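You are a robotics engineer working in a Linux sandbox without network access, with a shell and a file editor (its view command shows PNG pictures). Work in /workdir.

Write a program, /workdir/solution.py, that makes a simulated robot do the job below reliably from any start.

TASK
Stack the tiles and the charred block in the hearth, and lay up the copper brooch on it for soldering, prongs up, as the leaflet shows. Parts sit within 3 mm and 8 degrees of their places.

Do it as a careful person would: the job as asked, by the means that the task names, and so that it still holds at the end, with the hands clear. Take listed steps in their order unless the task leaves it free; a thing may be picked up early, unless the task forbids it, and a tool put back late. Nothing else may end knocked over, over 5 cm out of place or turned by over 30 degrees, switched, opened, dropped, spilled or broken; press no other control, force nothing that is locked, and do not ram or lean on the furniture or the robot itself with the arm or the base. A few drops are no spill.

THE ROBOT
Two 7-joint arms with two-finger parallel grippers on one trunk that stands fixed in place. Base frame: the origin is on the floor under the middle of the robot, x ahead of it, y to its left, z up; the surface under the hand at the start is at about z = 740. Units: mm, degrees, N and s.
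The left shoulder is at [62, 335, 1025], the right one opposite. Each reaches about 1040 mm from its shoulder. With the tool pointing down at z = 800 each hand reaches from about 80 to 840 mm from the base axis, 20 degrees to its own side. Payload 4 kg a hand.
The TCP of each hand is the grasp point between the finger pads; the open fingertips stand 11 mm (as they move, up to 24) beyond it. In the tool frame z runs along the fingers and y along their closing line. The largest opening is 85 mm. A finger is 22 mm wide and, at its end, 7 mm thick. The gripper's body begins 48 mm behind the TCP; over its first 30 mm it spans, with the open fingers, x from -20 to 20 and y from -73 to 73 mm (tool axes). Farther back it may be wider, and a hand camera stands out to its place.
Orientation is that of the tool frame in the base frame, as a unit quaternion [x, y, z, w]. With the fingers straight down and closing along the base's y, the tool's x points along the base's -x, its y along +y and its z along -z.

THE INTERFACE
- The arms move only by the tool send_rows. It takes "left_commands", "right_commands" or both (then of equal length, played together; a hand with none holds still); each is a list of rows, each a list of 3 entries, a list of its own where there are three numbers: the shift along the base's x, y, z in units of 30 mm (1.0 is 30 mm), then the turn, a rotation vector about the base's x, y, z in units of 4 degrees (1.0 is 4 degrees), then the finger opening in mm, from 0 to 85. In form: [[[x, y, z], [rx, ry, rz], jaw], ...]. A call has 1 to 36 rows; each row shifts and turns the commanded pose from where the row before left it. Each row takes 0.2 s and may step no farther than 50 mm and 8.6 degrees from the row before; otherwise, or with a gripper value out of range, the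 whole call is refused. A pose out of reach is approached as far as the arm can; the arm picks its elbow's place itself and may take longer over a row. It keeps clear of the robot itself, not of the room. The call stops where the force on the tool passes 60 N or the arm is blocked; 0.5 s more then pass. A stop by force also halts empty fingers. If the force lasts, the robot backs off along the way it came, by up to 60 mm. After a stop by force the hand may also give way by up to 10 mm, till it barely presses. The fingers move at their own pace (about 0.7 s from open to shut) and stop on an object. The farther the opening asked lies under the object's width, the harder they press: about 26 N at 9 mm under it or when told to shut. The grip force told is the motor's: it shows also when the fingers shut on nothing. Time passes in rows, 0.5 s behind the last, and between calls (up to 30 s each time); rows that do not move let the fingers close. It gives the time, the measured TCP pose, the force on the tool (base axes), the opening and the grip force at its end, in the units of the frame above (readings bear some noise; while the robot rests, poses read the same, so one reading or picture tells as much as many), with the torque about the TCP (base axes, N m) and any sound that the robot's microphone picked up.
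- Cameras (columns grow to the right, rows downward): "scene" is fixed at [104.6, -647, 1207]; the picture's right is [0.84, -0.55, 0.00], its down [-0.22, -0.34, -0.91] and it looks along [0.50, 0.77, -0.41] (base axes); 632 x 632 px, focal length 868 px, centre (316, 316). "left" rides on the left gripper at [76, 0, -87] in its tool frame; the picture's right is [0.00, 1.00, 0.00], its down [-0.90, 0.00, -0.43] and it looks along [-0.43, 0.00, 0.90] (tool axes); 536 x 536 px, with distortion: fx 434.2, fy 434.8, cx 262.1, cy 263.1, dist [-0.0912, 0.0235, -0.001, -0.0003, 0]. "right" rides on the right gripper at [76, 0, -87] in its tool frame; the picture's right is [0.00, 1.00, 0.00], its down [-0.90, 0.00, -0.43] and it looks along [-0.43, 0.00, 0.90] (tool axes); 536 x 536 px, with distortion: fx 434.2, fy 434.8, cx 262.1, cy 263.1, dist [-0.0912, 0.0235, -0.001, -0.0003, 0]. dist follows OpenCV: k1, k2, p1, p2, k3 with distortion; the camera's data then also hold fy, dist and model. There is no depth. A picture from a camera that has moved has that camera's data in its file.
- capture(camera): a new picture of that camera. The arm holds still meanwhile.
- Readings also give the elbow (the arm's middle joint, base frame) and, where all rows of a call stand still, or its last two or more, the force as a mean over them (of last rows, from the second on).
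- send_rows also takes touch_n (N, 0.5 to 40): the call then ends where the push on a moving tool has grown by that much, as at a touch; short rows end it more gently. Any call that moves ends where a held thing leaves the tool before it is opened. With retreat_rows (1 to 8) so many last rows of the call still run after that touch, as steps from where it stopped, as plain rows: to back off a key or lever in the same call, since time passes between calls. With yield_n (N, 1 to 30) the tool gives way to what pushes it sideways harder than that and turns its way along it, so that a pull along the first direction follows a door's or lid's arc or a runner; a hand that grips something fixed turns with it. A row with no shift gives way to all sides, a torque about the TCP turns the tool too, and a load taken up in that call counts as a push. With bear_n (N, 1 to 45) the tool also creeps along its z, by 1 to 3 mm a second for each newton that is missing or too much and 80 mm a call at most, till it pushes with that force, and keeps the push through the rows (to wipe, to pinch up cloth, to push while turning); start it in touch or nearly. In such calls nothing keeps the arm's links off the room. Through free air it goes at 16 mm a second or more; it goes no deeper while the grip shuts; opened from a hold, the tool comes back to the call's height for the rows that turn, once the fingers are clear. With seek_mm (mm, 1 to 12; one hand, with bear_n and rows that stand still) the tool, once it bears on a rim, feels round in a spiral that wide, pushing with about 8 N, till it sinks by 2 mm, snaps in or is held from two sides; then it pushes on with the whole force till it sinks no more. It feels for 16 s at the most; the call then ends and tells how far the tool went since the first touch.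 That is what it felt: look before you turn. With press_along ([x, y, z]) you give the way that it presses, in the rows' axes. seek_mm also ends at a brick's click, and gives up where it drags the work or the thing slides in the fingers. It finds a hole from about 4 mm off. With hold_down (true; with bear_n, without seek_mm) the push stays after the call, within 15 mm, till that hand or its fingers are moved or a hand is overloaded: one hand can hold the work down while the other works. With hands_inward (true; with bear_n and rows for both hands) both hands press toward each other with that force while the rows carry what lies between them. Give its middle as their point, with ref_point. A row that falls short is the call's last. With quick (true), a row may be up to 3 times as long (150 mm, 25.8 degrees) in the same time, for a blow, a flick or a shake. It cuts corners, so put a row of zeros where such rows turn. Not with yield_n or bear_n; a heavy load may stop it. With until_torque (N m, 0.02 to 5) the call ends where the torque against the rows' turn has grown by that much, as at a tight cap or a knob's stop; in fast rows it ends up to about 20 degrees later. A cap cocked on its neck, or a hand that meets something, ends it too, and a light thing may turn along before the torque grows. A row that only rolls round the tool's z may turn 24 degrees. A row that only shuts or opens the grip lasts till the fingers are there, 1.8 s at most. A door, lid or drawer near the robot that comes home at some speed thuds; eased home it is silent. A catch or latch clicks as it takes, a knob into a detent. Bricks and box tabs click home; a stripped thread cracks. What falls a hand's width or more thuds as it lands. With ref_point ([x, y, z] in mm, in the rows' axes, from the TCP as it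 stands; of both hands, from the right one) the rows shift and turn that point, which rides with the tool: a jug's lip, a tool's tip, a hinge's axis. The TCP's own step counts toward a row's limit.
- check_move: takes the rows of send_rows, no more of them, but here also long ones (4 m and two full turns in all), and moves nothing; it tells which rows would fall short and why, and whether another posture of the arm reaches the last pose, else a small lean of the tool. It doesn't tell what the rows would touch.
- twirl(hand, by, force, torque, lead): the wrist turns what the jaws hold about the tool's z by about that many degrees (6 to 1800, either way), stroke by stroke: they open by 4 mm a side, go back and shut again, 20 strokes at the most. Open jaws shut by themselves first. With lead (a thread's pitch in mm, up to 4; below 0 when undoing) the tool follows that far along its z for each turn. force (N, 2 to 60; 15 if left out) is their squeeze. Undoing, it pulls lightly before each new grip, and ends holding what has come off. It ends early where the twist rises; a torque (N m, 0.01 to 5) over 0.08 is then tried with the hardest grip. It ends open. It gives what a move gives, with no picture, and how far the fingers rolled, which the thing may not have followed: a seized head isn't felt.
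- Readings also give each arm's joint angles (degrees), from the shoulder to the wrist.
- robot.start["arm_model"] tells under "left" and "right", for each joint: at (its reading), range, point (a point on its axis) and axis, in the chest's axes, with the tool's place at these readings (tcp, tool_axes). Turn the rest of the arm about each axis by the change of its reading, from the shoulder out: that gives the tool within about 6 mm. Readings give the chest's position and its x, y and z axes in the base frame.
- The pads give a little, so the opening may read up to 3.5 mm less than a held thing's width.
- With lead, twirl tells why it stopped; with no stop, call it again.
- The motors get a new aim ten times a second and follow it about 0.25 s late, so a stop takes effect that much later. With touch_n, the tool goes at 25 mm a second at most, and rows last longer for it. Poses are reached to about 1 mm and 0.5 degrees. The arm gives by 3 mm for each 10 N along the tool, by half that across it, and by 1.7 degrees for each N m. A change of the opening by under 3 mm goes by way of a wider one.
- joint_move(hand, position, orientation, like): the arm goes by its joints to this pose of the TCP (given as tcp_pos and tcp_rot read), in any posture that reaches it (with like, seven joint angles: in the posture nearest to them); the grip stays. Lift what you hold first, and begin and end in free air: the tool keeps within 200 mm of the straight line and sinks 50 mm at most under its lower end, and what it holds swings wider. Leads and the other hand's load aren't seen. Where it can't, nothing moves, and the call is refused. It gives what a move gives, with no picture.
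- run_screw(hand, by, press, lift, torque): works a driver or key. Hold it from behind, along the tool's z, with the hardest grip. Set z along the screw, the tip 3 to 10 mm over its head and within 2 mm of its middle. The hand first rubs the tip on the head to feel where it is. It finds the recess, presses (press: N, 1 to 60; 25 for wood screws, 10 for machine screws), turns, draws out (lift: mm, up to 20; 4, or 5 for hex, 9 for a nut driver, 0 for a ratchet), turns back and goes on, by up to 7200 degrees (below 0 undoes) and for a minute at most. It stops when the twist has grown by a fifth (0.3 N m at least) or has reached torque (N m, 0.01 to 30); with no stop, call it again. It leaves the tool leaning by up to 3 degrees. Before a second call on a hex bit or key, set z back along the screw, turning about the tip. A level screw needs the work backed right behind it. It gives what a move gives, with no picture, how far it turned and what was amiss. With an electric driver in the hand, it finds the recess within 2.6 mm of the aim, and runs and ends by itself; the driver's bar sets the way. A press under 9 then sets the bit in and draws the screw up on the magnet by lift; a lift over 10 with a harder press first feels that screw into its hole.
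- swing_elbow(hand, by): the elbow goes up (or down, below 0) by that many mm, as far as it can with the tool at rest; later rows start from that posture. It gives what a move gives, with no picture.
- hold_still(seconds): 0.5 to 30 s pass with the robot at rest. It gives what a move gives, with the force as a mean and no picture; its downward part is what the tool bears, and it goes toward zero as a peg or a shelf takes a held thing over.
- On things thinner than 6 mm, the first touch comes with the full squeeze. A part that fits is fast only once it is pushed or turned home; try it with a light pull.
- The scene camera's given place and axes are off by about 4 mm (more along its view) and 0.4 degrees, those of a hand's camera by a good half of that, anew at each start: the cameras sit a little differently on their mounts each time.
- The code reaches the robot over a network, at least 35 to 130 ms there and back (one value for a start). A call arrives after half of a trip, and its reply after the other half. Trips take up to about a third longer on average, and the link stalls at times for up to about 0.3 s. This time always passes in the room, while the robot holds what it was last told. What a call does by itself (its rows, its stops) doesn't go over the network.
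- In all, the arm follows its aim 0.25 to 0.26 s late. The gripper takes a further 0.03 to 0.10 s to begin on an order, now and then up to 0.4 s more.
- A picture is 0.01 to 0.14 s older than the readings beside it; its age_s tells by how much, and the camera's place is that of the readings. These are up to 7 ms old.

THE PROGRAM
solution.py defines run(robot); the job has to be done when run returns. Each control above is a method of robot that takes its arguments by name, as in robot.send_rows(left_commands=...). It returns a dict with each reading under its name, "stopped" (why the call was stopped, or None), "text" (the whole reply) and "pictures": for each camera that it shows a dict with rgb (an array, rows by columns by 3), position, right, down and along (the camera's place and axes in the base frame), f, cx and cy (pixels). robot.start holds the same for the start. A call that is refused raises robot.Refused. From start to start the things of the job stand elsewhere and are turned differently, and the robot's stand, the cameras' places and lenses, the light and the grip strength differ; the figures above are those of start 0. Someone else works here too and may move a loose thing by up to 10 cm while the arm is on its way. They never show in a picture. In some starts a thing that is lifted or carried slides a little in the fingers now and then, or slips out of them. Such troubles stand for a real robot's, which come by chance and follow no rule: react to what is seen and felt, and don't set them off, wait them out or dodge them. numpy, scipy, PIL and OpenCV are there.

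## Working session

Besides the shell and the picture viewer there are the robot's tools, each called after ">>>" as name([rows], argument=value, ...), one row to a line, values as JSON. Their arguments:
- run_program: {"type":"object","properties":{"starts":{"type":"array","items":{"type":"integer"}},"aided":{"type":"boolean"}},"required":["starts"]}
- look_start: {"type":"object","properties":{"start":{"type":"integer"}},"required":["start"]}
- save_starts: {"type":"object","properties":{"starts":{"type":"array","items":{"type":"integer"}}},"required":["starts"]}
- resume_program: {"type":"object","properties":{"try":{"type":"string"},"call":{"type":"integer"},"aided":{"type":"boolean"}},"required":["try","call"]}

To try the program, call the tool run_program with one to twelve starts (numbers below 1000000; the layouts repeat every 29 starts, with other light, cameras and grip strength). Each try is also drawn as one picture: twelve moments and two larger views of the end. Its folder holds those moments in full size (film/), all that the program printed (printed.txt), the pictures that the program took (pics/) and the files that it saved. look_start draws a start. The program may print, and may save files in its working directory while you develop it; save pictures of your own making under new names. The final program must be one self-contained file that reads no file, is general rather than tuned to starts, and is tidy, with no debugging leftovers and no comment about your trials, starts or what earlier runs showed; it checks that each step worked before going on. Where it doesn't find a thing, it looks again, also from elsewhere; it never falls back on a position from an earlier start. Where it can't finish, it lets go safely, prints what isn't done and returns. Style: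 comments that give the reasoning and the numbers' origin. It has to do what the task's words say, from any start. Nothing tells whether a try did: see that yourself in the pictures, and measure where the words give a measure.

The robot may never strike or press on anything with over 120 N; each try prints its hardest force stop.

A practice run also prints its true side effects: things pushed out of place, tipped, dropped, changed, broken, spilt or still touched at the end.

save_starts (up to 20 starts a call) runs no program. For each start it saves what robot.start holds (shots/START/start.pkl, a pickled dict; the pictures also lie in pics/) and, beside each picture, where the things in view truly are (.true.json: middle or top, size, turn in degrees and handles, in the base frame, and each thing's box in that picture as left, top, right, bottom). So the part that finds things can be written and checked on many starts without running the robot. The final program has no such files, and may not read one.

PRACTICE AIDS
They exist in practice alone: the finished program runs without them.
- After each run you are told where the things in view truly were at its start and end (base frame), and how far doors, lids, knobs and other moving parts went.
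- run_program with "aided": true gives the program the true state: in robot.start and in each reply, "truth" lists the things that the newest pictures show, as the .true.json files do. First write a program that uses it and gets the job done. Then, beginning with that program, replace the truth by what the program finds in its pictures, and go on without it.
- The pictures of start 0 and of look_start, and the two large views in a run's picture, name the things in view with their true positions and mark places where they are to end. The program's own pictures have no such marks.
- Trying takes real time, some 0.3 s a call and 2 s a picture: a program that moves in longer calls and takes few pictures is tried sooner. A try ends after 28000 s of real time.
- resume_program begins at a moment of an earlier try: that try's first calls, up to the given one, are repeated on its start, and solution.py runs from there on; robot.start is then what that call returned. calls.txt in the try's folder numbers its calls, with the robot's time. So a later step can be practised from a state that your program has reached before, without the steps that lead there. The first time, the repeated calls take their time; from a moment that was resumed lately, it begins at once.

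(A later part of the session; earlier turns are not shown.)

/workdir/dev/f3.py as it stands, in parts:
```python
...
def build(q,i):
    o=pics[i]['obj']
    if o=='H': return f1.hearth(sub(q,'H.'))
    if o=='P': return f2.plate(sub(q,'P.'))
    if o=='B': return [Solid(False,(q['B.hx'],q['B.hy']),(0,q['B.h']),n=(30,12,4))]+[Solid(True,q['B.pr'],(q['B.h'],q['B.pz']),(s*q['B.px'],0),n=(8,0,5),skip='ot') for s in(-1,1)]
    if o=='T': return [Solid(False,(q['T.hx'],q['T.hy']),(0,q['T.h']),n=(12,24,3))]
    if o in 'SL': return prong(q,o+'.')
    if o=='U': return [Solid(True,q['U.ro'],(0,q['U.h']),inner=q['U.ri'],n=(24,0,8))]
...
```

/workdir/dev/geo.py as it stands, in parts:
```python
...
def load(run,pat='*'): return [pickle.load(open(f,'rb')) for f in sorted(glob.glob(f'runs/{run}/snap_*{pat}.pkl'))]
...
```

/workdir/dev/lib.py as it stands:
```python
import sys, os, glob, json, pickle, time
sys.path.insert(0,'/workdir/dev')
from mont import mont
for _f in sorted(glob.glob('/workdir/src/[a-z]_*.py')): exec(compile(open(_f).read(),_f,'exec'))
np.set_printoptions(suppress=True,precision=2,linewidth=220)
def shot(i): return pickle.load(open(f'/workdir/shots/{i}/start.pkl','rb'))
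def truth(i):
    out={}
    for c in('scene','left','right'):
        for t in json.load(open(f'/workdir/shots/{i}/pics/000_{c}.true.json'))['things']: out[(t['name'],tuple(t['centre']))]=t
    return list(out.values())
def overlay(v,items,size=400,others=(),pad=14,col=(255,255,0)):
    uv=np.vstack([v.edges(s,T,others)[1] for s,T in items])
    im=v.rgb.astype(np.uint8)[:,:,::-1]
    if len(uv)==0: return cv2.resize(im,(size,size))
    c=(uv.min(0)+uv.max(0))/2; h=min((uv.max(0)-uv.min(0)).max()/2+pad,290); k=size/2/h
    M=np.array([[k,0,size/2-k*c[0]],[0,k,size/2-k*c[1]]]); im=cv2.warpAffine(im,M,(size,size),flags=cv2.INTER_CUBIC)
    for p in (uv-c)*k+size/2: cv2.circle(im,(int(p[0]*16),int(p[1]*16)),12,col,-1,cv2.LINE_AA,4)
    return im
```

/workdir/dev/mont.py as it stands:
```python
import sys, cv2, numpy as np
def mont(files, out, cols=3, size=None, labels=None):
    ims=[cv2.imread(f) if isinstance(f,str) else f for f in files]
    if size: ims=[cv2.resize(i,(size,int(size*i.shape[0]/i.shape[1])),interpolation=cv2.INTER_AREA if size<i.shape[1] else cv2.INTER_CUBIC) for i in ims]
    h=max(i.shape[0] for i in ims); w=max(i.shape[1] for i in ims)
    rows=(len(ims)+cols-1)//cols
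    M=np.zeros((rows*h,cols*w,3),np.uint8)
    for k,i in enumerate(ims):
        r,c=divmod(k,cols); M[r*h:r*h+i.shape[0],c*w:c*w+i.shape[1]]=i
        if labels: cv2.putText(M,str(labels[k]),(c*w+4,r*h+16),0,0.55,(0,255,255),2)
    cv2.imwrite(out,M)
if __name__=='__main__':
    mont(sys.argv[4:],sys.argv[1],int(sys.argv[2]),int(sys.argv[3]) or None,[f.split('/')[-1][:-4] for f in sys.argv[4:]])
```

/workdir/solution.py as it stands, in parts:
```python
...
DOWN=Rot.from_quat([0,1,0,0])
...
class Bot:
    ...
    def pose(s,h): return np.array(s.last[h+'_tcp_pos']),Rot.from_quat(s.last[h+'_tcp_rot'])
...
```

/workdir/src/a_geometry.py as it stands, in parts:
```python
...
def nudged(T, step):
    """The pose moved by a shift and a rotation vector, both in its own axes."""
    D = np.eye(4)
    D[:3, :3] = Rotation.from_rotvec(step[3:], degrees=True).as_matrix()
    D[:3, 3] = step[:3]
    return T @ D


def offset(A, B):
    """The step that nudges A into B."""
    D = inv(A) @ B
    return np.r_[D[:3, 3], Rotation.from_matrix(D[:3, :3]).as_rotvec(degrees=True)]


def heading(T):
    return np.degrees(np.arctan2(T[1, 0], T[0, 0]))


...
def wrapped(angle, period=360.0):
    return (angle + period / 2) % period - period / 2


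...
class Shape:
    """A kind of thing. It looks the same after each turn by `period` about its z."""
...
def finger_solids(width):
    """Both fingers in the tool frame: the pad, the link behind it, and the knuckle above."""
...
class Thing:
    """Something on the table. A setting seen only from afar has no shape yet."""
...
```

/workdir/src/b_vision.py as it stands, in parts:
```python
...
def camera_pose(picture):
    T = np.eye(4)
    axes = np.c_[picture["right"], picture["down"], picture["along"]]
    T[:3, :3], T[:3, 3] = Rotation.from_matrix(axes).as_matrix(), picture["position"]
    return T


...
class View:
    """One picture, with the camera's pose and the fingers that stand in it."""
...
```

View /workdir/view/a.png

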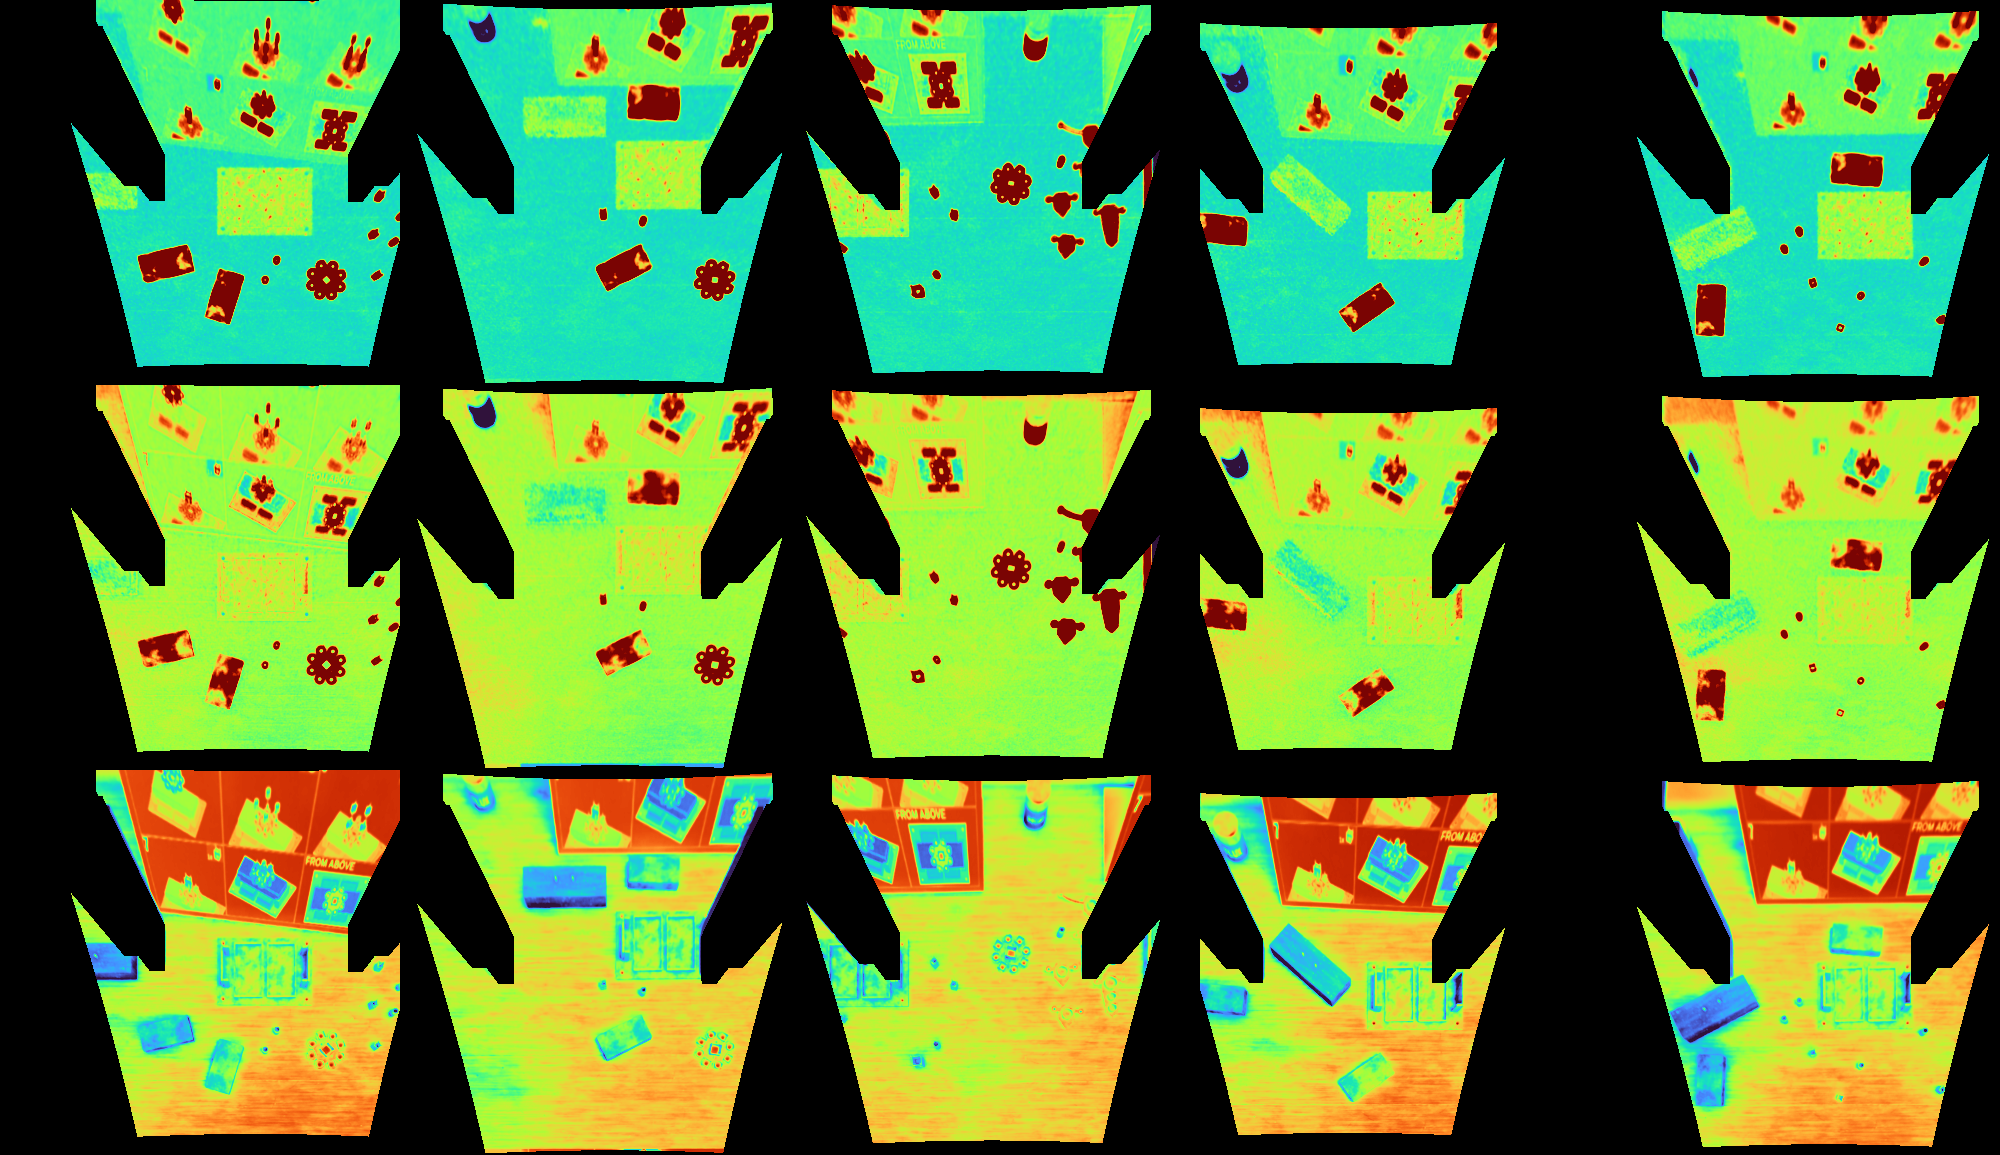

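```bash
cd /workdir && cat > src/d_arm.py <<'EOF'

# ---------------------------------------------------------------------------- one arm

WRIST = 309.5   # from the wrist's middle to the TCP, by the arm model
REACH = 722.0   # shoulder to wrist: 735 fully stretched, less a reserve for corrections
OPEN = 85.0


def swing_and_spin(T):
    """Splits a tool pose's turn into its lean from straight down and its spin about itself."""
    axis = np.cross((0, 0, -1), T[:3, 2])
    swing = axis / (norm(axis) + 1e-9) * np.degrees(np.arccos(np.clip(-T[2, 2], -1, 1)))
    return swing, heading(nudged(np.eye(4), np.r_[0, 0, 0, -swing]) @ T @ DOWN)


class Arm:
    """Moves one arm by absolute poses, and takes its camera's pictures."""

    def __init__(self, robot, name):
        self.robot, self.name, self.side = robot, name, 1 if name == "left" else -1
        self.reading, self.jaw = robot.start, OPEN
        self.shoulder = np.array([62.0, 335.0 * self.side, 1025.0])
        self.mounts = [inv(self.read_pose()) @ camera_pose(robot.start["pictures"][name])]
        self.mount = self.mounts[0]  # the camera in the tool frame, as the pictures give it
        self.askew = np.zeros(6)     # how the camera really sits, as a step from that
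        self.bias = np.eye(4)        # from the tool's reading to its pose
        self.held = None             # the part in the fingers
        self.grip = None             # its pose in the tool frame

    def read_pose(self):
        T = np.eye(4)
        T[:3, :3] = Rotation.from_quat(self.reading[self.name + "_tcp_rot"]).as_matrix()
        T[:3, 3] = self.reading[self.name + "_tcp_pos"]
        return T

    @property
    def tool(self):
        return self.read_pose() @ self.bias

    @property
    def width(self):
        return float(np.clip(self.reading[self.name + "_width"], 0, OPEN))

    def look(self):
        picture = self.robot.capture(camera=self.name)["pictures"][self.name]
        camera = camera_pose(picture)
        # The tool's reading wanders by up to 1 mm with the posture, the camera's given pose does
        # not. So the first pictures fix the mount, and then each picture corrects the reading.
        if len(self.mounts) < 5:
            self.mounts.append(inv(self.read_pose()) @ camera)
            first = self.mounts[0]
            self.mount = nudged(first, np.mean([offset(first, m) for m in self.mounts], axis=0))
        self.bias = inv(self.read_pose()) @ camera @ inv(self.mount)
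        fingers = Thing(Shape("fingers", 0, 30, finger_solids(self.width)), self.tool)
        return View(picture, nudged(camera, self.askew), fingers)

    def stretch(self, T):
        """The line from the shoulder to the wrist."""
        return T[:3, 3] - WRIST * T[:3, 2] - self.shoulder

    def twist(self, T):
        """About how far the last joint stands from its inner stop (0), in -30..330."""
        across = np.cross(self.stretch(T), T[:3, 2])
        return (self.side * np.degrees(np.arctan2(across @ T[:3, 0], across @ T[:3, 1]))
                + 30) % 360 - 30

    def reaches(self, T):
        """Whether the arm is long enough, with room in the last joint and in the wrist's bend."""
        line = self.stretch(T)
        return (260 < norm(line[:2]) and norm(line) < REACH and 15 < self.twist(T) < 295
                and line @ T[:3, 2] > np.cos(np.radians(112)) * norm(line))

    def between(self, A, B, step):
        """Poses from A (left out) to B, spinning the way round that the last joint allows."""
        (swing_a, spin_a), (swing_b, spin_b) = swing_and_spin(A), swing_and_spin(B)
        spin = self.side * (self.twist(B) - self.twist(A))
        spin += wrapped(spin_b - spin_a - spin)
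        turn = abs(spin) + norm(swing_b - swing_a)
        count = int(max(1, np.ceil(norm(B[:3, 3] - A[:3, 3]) / step), np.ceil(turn / 8)))
        return [nudged(pose(*A[:3, 3] + k * (B[:3, 3] - A[:3, 3])),
                       np.r_[0, 0, 0, swing_a + k * (swing_b - swing_a)])
                @ pose(yaw=spin_a + k * spin) @ DOWN for k in np.arange(1, count + 1) / count]

    def rows(self, poses, step):
        path = [self.tool]
        for T in poses:
            path += self.between(path[-1], T, step)
        return [[list((B[:3, 3] - A[:3, 3]) / 30),
                 list(Rotation.from_matrix(B[:3, :3] @ A[:3, :3].T).as_rotvec(degrees=True) / 4),
                 self.jaw] for A, B in zip(path, path[1:])]

    def send(self, rows, **options):
        """Plays the rows; tells why they were cut short, if they were."""
        for first in range(0, len(rows), 36):
            self.reading = self.robot.send_rows(
                **{self.name + "_commands": rows[first:first + 36]}, **options)
            if self.reading["stopped"]:
                return self.reading["stopped"]
        return None

    def move(self, *poses, step=45, **options):
        return self.send(self.rows(poses, step), **options)

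    def set_jaw(self, opening):
        self.jaw = float(np.clip(opening, 0, OPEN))
        self.send([[[0, 0, 0], [0, 0, 0], self.jaw]] * 2)

EOF
cat > dev/suffix.py <<'EOF'


# ======================= development only: log every call =======================
import pickle as _pickle, time as _time, traceback as _tb
np.set_printoptions(suppress=True, precision=2, linewidth=200)
_run = run
class _Log:
    def __init__(s, robot):
        s.robot, s.start, s.Refused, s.calls = robot, robot.start, robot.Refused, []
    def __getattr__(s, name):
        def call(**kw):
            r = getattr(s.robot, name)(**kw)
            d = dict(r)
            if d.get('pictures'):
                d['pictures'] = {c: dict(p, rgb=cv2.imencode('.png', p['rgb'])[1]) for c, p in d['pictures'].items()}
            s.calls.append((name, kw, d))
            return r
        return call
def run(robot):
    global LOG
    LOG = _Log(robot); t = _time.process_time()
    try:
        _run(LOG)
    except Exception:
        print(_tb.format_exc())
    print('calls', len(LOG.calls), 'pictures', sum(c[0] == 'capture' for c in LOG.calls), 'cpu', round(_time.process_time() - t))
    _pickle.dump((robot.start, LOG.calls), open('log.pkl', 'wb'))
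EOF
cat > dev/build.sh <<'EOF'
#!/bin/bash
# build.sh [extra files...] : dev build;  build.sh final : clean build
cd /workdir
if [ "$1" == final ]; then cat src/[a-z]_*.py > solution.py; else cat src/[a-z]_*.py "$@" dev/suffix.py > solution.py; fi
python -m py_compile solution.py && wc -l solution.py
EOF
chmod +x dev/build.sh
cat > dev/x_survey.py <<'EOF'
def run(robot):
    arms=[Arm(robot,'left'),Arm(robot,'right')]
    for arm in arms:
        arm.move(pose(430,400*arm.side,1060,yaw=30*arm.side)@DOWN)
    for arm in arms:
        for x,y,yaw in ((430,400,30),(600,400,25),(600,130,0),(430,130,0)):
            T=pose(x,y*arm.side,1060,yaw=yaw*arm.side)@DOWN
            st=arm.move(T); arm.look(); print(st,arm.reaches(T),round(arm.twist(T)),arm.reading[arm.name+'_joint angles'],offset(T,arm.tool))
        T=pose(350,430*arm.side,1000,yaw=45*arm.side)@DOWN
        st=arm.move(T); print(st,arm.reaches(T),round(arm.twist(T)),arm.reading[arm.name+'_joint angles'],arm.reading[arm.name+'_elbow'])
EOF
dev/build.sh dev/x_survey.py
```

```text
596 solution.py
```

>>> run_program(starts=[1,18,19,13])

```text
start 1: the program ran to its end; ended at 22 s after 20 calls; force stops 0; side effects: none; picture: runs/007_start1/film.png
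truly, at the start (base frame, mm): clay hearth tile middle [521.0, 150.0, 747.0], turned -153.0 degrees; clay hearth tile middle [847.0, 91.0, 747.0], turned -2.0 degrees; pinned charred block middle [815.0, 264.0, 755.0], turned -90.0 degrees; brooch back plate middle [499.0, -33.0, 745.0], turned 170.0 degrees; round tube setting middle [614.0, 112.0, 747.0], turned 101.0 degrees; small prong setting middle [626.0, -204.0, 749.0], turned -174.0 degrees; round tube setting middle [510.0, -135.0, 747.0], turned -32.0 degrees; small prong setting middle [628.0, 191.0, 749.0], turned 6.0 degrees; round tube setting middle [554.0, -149.0, 747.0], turned 168.0 degrees; small prong setting middle [718.0, -75.0, 749.0], turned 103.0 degrees; round tube setting middle [833.0, -132.0, 747.0], turned 85.0 degrees; small prong setting middle [552.0, -218.0, 749.0], turned -102.0 degrees; large prong setting middle [704.0, -194.0, 753.0], turned 23.0 degrees; link plate middle [620.0, -345.0, 744.0], turned -96.0 degrees; long pendant plate middle [662.0, -434.0, 745.0], turned -86.0 degrees; link plate middle [705.0, -336.0, 744.0], turned -85.0 degrees
truly, at the end (base frame, mm): clay hearth tile middle [521.0, 150.0, 747.0], turned -153.0 degrees; clay hearth tile middle [847.0, 91.0, 747.0], turned -2.0 degrees; pinned charred block middle [815.0, 264.0, 755.0], turned -90.0 degrees; brooch back plate middle [499.0, -33.0, 745.0], turned 170.0 degrees; round tube setting middle [614.0, 112.0, 747.0], turned 101.0 degrees; small prong setting middle [626.0, -204.0, 749.0], turned -174.0 degrees; round tube setting middle [510.0, -135.0, 747.0], turned -32.0 degrees; small prong setting middle [628.0, 191.0, 749.0], turned 6.0 degrees; round tube setting middle [554.0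, -149.0, 747.0], turned 168.0 degrees; small prong setting middle [718.0, -75.0, 749.0], turned 103.0 degrees; round tube setting middle [833.0, -132.0, 747.0], turned 85.0 degrees; small prong setting middle [552.0, -218.0, 749.0], turned -102.0 degrees; large prong setting middle [704.0, -194.0, 753.0], turned 23.0 degrees; link plate middle [620.0, -345.0, 744.0], turned -96.0 degrees; long pendant plate middle [662.0, -434.0, 745.0], turned -86.0 degrees
None False -20 [-45.9, 14.4, -44.5, 91.8, 10.2, 78.5, 150.0] [-0.68  1.14  0.15 -0.14  0.44 -0.28]
None False -18 [-25.7, 38.2, -40.1, 57.3, 23.4, 91.4, 148.0] [-0.91  1.81  0.46  0.15 -0.04  0.1 ]
None False -21 [5.3, 44.2, -42.3, 46.2, 28.5, 97.3, 145.2] [-2.62 -0.55 -1.77 -0.28 -0.07 -0.2 ]
None False -29 [-6.7, 22.2, -51.7, 84.9, 17.4, 81.1, 134.8] [ 3.43 -1.54 -1.23  0.19 -0.12  0.27]
None False -27 [-48.7, 5.3, -31.9, 111.1, 3.0, 64.7, 150.6] [77.8, 362.8, 1440.7]
None False -20 [-58.9, 20.7, -66.6, 91.7, 19.3, 80.5, 140.3] [ 0.41  0.44 -0.4   0.22  0.05  0.  ]
None False -18 [-30.6, 42.2, -55.3, 56.8, 33.5, 94.7, 141.8] [-0.51 -1.15 -0.8  -0.23 -0.03  0.04]
None False -21 [2.2, 47.6, -55.5, 46.0, 38.1, 100.0, 140.8] [-1.87  2.89  1.19  0.12  0.31 -0.03]
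None False -29 [-13.8, 28.3, -67.1, 84.3, 26.1, 84.2, 126.8] [-0.89  0.08 -1.16 -0.2  -0.28  0.  ]
None False -27 [-79.2, 10.3, -66.7, 111.2, 9.9, 65.1, 143.8] [65.2, -399.1, 1440.2]
calls 20 pictures 8 cpu 0

start 18: the program ran to its end; ended at 22 s after 20 calls; force stops 0; side effects: none; picture: runs/007_start18/film.png
truly, at the start (base frame, mm): clay hearth tile middle [599.0, 560.0, 747.0], turned -5.0 degrees; clay hearth tile middle [443.0, 268.0, 747.0], turned 35.0 degrees; pinned charred block middle [661.0, 378.0, 755.0], turned 49.0 degrees; brooch back plate middle [875.0, -66.0, 745.0], turned 174.0 degrees; round tube setting middle [665.0, -22.0, 747.0], turned 70.0 degrees; small prong setting middle [501.0, 44.0, 749.0], turned -66.0 degrees; round tube setting middle [547.0, -10.0, 747.0], turned -119.0 degrees; small prong setting middle [738.0, -201.0, 749.0], turned -30.0 degrees; round tube setting middle [439.0, -201.0, 747.0], turned -54.0 degrees; small prong setting middle [737.0, 88.0, 749.0], turned 39.0 degrees; round tube setting middle [384.0, -86.0, 747.0], turned 7.0 degrees; small prong setting middle [589.0, -80.0, 749.0], turned -63.0 degrees; large prong setting middle [628.0, -70.0, 753.0], turned -132.0 degrees; link plate middle [520.0, -245.0, 744.0], turned -96.0 degrees; link plate middle [605.0, -236.0, 744.0], turned -85.0 degrees; long pendant plate middle [562.0, -334.0, 745.0], turned -86.0 degrees
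truly, at the end (base frame, mm): clay hearth tile middle [599.0, 560.0, 747.0], turned -5.0 degrees; clay hearth tile middle [443.0, 268.0, 747.0], turned 35.0 degrees; pinned charred block middle [661.0, 378.0, 755.0], turned 49.0 degrees; brooch back plate middle [875.0, -66.0, 745.0], turned 174.0 degrees; round tube setting middle [665.0, -22.0, 747.0], turned 70.0 degrees; small prong setting middle [501.0, 44.0, 749.0], turned -66.0 degrees; round tube setting middle [547.0, -10.0, 747.0], turned -119.0 degrees; small prong setting middle [738.0, -201.0, 749.0], turned -30.0 degrees; small prong setting middle [737.0, 88.0, 749.0], turned 39.0 degrees; round tube setting middle [384.0, -86.0, 747.0], turned 7.0 degrees; small prong setting middle [589.0, -80.0, 749.0], turned -63.0 degrees; large prong setting middle [628.0, -70.0, 753.0], turned -132.0 degrees; long pendant plate middle [562.0, -334.0, 745.0], turned -86.0 degrees; link plate middle [520.0, -245.0, 744.0], turned -96.0 degrees; link plate middle [605.0, -236.0, 744.0], turned -85.0 degrees; right end plate middle [675.0, -307.0, 745.0], turned -93.0 degrees
None False -20 [-62.0, 24.2, -74.1, 91.7, 23.4, 82.0, 136.3] [ 0.   -0.18 -0.05 -0.01  0.07  0.41]
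None False -18 [-31.5, 43.9, -60.0, 56.5, 37.4, 96.3, 139.7] [-1.61  1.22 -0.06 -0.21 -0.08 -0.12]
None False -21 [0.7, 49.1, -61.2, 46.4, 42.5, 101.0, 138.9] [-3.33 -0.02  1.99 -0.22  0.1  -0.07]
None False -29 [-15.6, 30.7, -72.7, 84.3, 29.2, 85.8, 123.3] [ 1.87 -1.47 -2.82  0.36 -0.14 -0.08]
None False -27 [-85.8, 18.3, -81.7, 111.0, 19.4, 67.3, 132.0] [58.1, 455.6, 1423.4]
None False -20 [-39.7, 12.3, -35.8, 92.5, 7.7, 77.5, 153.1] [ 0.5  -0.71 -0.15  0.27 -0.18 -0.34]
None False -18 [-22.4, 37.4, -32.9, 55.6, 19.3, 91.8, 150.3] [-3.95 -1.06 -2.01  0.15  0.2   0.38]
None False -21 [5.9, 42.3, -37.3, 49.0, 24.2, 94.5, 146.8] [ 1.74 -0.31  2.43 -0.05 -0.15 -0.13]
None False -29 [-2.6, 20.3, -43.8, 85.2, 14.0, 79.8, 138.2] [ 1.25 -0.65  0.71 -0.25 -0.19 -0.1 ]
None False -27 [-39.8, 4.3, -22.3, 111.8, 1.3, 64.0, 152.1] [77.8, -354.3, 1444.6]
calls 20 pictures 8 cpu 0

start 19: the program ran to its end; ended at 21 s after 20 calls; force stops 0; side effects: none; picture: runs/007_start19/film.png
truly, at the start (base frame, mm): clay hearth tile middle [840.0, 224.0, 747.0], turned -169.0 degrees; clay hearth tile middle [691.0, 354.0, 747.0], turned 140.0 degrees; pinned charred block middle [622.0, 170.0, 755.0], turned -86.0 degrees; brooch back plate middle [712.0, -217.0, 745.0], turned -153.0 degrees; round tube setting middle [497.0, 83.0, 747.0], turned -70.0 degrees; small prong setting middle [487.0, -9.0, 749.0], turned -2.0 degrees; round tube setting middle [698.0, -60.0, 747.0], turned -132.0 degrees; small prong setting middle [738.0, -379.0, 749.0], turned -4.0 degrees; round tube setting middle [692.0, -349.0, 747.0], turned -1.0 degrees; small prong setting middle [413.0, -238.0, 749.0], turned -178.0 degrees; round tube setting middle [507.0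, -113.0, 747.0], turned 169.0 degrees; small prong setting middle [578.0, -276.0, 749.0], turned 104.0 degrees; large prong setting middle [573.0, -241.0, 753.0], turned -110.0 degrees; link plate middle [520.0, -445.0, 744.0], turned -96.0 degrees; link plate middle [605.0, -436.0, 744.0], turned -85.0 degrees; long pendant plate middle [562.0, -534.0, 745.0], turned -86.0 degrees
truly, at the end (base frame, mm): clay hearth tile middle [840.0, 224.0, 747.0], turned -169.0 degrees; clay hearth tile middle [691.0, 354.0, 747.0], turned 140.0 degrees; pinned charred block middle [622.0, 170.0, 755.0], turned -86.0 degrees; brooch back plate middle [712.0, -217.0, 745.0], turned -153.0 degrees; round tube setting middle [497.0, 83.0, 747.0], turned -70.0 degrees; small prong setting middle [487.0, -9.0, 749.0], turned -2.0 degrees; round tube setting middle [698.0, -60.0, 747.0], turned -132.0 degrees; small prong setting middle [738.0, -379.0, 749.0], turned -4.0 degrees; round tube setting middle [692.0, -349.0, 747.0], turned -1.0 degrees; small prong setting middle [413.0, -238.0, 749.0], turned -178.0 degrees; round tube setting middle [507.0, -113.0, 747.0], turned 169.0 degrees; small prong setting middle [578.0, -276.0, 749.0], turned 104.0 degrees; large prong setting middle [573.0, -241.0, 753.0], turned -110.0 degrees; link plate middle [520.0, -445.0, 744.0], turned -96.0 degrees; long pendant plate middle [562.0, -534.0, 745.0], turned -86.0 degrees; link plate middle [605.0, -436.0, 744.0], turned -85.0 degrees
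None False -20 [-33.5, 11.2, -27.5, 92.8, 5.2, 77.0, 155.3] [ 0.18 -0.21  0.08  0.2  -0.18 -0.11]
None False -18 [-19.6, 36.3, -26.4, 56.4, 15.2, 90.8, 153.0] [-1.3  -0.93  0.39 -0.21  0.37  0.17]
None False -21 [8.1, 41.0, -31.7, 48.8, 20.7, 94.0, 148.7] [ 1.32 -0.91 -1.13 -0.12 -0.53  0.13]
None False -29 [1.4, 19.4, -37.6, 84.5, 11.6, 80.0, 140.6] [-0.76 -0.07 -0.86  0.24  0.08 -0.06]
None False -27 [-34.2, 3.6, -15.1, 112.1, 0.7, 64.3, 153.6] [77.1, 348.4, 1443.1]
None False -20 [-61.9, 24.1, -73.9, 91.8, 23.3, 81.8, 135.7] [-0.11  0.79  0.19 -0.01 -0.07  0.24]
None False -18 [-31.4, 44.1, -60.2, 56.2, 37.0, 96.8, 139.8] [ 0.88  0.02 -0.27 -0.02  0.47 -0.02]
None False -21 [0.6, 48.2, -60.2, 47.6, 41.5, 100.3, 138.8] [ 0.73  0.16  0.3   0.33 -0.11  0.  ]
None False -29 [-15.3, 30.7, -71.9, 84.5, 29.5, 85.7, 123.6] [-0.86 -2.    0.37  0.24 -0.33  0.18]
None False -27 [-86.0, 19.4, -83.5, 110.6, 20.3, 68.4, 130.4] [58.3, -465.4, 1426.8]
calls 20 pictures 8 cpu 0

start 13: the program ran to its end; ended at 24 s after 20 calls; force stops 0; side effects: none; picture: runs/007_start13/film.png
truly, at the start (base frame, mm): clay hearth tile middle [590.0, 395.0, 747.0], turned 160.0 degrees; clay hearth tile middle [773.0, 336.0, 747.0], turned -21.0 degrees; pinned charred block middle [761.0, 499.0, 755.0], turned -36.0 degrees; brooch back plate middle [500.0, 169.0, 745.0], turned -180.0 degrees; round tube setting middle [770.0, 104.0, 747.0], turned -63.0 degrees; small prong setting middle [799.0, 248.0, 749.0], turned 162.0 degrees; round tube setting middle [413.0, 23.0, 747.0], turned 129.0 degrees; small prong setting middle [697.0, 321.0, 749.0], turned -34.0 degrees; round tube setting middle [593.0, 38.0, 747.0], turned -95.0 degrees; small prong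 setting middle [691.0, -26.0, 749.0], turned -68.0 degrees; round tube setting middle [733.0, 46.0, 747.0], turned 176.0 degrees; small prong setting middle [671.0, -106.0, 749.0], turned 66.0 degrees; large prong setting middle [623.0, -137.0, 753.0], turned 3.0 degrees; link plate middle [570.0, -245.0, 744.0], turned -96.0 degrees; link plate middle [655.0, -236.0, 744.0], turned -85.0 degrees; long pendant plate middle [612.0, -334.0, 745.0], turned -86.0 degrees
truly, at the end (base frame, mm): clay hearth tile middle [590.0, 395.0, 747.0], turned 160.0 degrees; clay hearth tile middle [773.0, 336.0, 747.0], turned -21.0 degrees; pinned charred block middle [761.0, 499.0, 755.0], turned -36.0 degrees; brooch back plate middle [500.0, 169.0, 745.0], turned -180.0 degrees; round tube setting middle [770.0, 104.0, 747.0], turned -63.0 degrees; small prong setting middle [799.0, 248.0, 749.0], turned 162.0 degrees; round tube setting middle [413.0, 23.0, 747.0], turned 129.0 degrees; small prong setting middle [697.0, 321.0, 749.0], turned -34.0 degrees; round tube setting middle [593.0, 38.0, 747.0], turned -95.0 degrees; small prong setting middle [691.0, -26.0, 749.0], turned -68.0 degrees; round tube setting middle [733.0, 46.0, 747.0], turned 176.0 degrees; small prong setting middle [671.0, -106.0, 749.0], turned 66.0 degrees; large prong setting middle [623.0, -137.0, 753.0], turned 3.0 degrees; long pendant plate middle [612.0, -334.0, 745.0], turned -86.0 degrees; link plate middle [570.0, -245.0, 744.0], turned -96.0 degrees; link plate middle [655.0, -236.0, 744.0], turned -85.0 degrees
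None False -20 [-63.7, 33.4, -87.7, 91.4, 33.4, 87.9, 125.1] [ 0.01 -0.06  0.1  -0.28  0.2   0.2 ]
None False -18 [-33.7, 48.1, -72.4, 56.6, 46.1, 100.5, 134.4] [ 2.15 -0.87 -1.98 -0.1   0.1  -0.31]
None False -21 [-1.1, 51.8, -71.4, 46.7, 50.1, 104.1, 135.8] [-0.71  0.87 -0.56  0.04  0.1   0.09]
None False -29 [-17.3, 37.3, -83.2, 84.1, 37.1, 90.4, 116.2] [-0.54 -0.31 -0.92  0.15 -0.07 -0.  ]
None False -27 [-84.4, 34.9, -98.6, 111.4, 35.7, 77.2, 110.3] [68.3, 568.1, 1373.8]
None False -20 [-32.9, 11.7, -27.1, 92.3, 5.5, 77.8, 155.0] [-0.33 -0.77  0.57  0.31  0.39  0.11]
None False -18 [-19.7, 35.4, -26.3, 58.0, 14.8, 89.4, 152.9] [ 1.44  2.28  1.87 -0.07 -0.01 -0.23]
None False -21 [8.0, 41.3, -31.6, 48.0, 20.2, 94.8, 149.1] [ 1.09 -1.27 -2.28 -0.11  0.01 -0.01]
None False -29 [1.6, 19.3, -37.3, 84.8, 11.9, 79.7, 140.6] [-1.82 -1.63  0.65  0.09 -0.16 -0.02]
None False -27 [-33.4, 3.5, -15.0, 112.0, 0.6, 64.7, 153.0] [78.2, -347.6, 1443.9]
calls 20 pictures 8 cpu 0
```

```bash
cd /workdir && sed -i 's/np.arctan2(across @ T\[:3, 0\], across @ T\[:3, 1\])/np.arctan2(-across @ T[:3, 0], across @ T[:3, 1])/' src/d_arm.py && cat >> dev/lib.py <<'EOF'
def loadlog(run):
    f=glob.glob(f'/workdir/runs/{run}*/log.pkl')[0]
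    start,calls=pickle.load(open(f,'rb')); return start,calls
def unpack(d):
    d=dict(d)
    if d.get('pictures'): d['pictures']={c:dict(p,rgb=cv2.imdecode(p['rgb'],1)) for c,p in d['pictures'].items()}
    return d
class End(BaseException): pass
class Replay:
    class Refused(Exception): pass
    def __init__(s,run): s.start,s.calls=loadlog(run); s.n=0
    def __getattr__(s,name):
        def call(**kw):
            if s.n>=len(s.calls) or s.calls[s.n][0]!=name: raise End(f'call {s.n}: {name} vs {s.calls[s.n][0] if s.n<len(s.calls) else None}')
            s.n+=1; return unpack(s.calls[s.n-1][2])
        return call
def allviews(run):
    r=Replay(run); arms={h:Arm(r,h) for h in('left','right')}; out=[]
    while r.n<len(r.calls):
        name,kw,d=r.calls[r.n]
        if name=='capture': v=arms[kw['camera']].look(); v.arm=kw['camera']; v.call=r.n; out.append(v)
        else:
            r.n+=1
            if 'left_tcp_pos' in d:
                for a in arms.values(): a.reading=d
    return out
EOF
cat > /tmp/t.py <<'EOF'
exec(open('/workdir/dev/lib.py').read())
ims=[]
for run in('007_start18','007_start13'):
    V=allviews(run)
    ims+=[v.rgb.astype(np.uint8)[::-1,::-1,::-1].copy() for v in V]
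mont(ims,'view/a.png',4,480)
EOF
python /tmp/t.py
```

```text
(no output)
```

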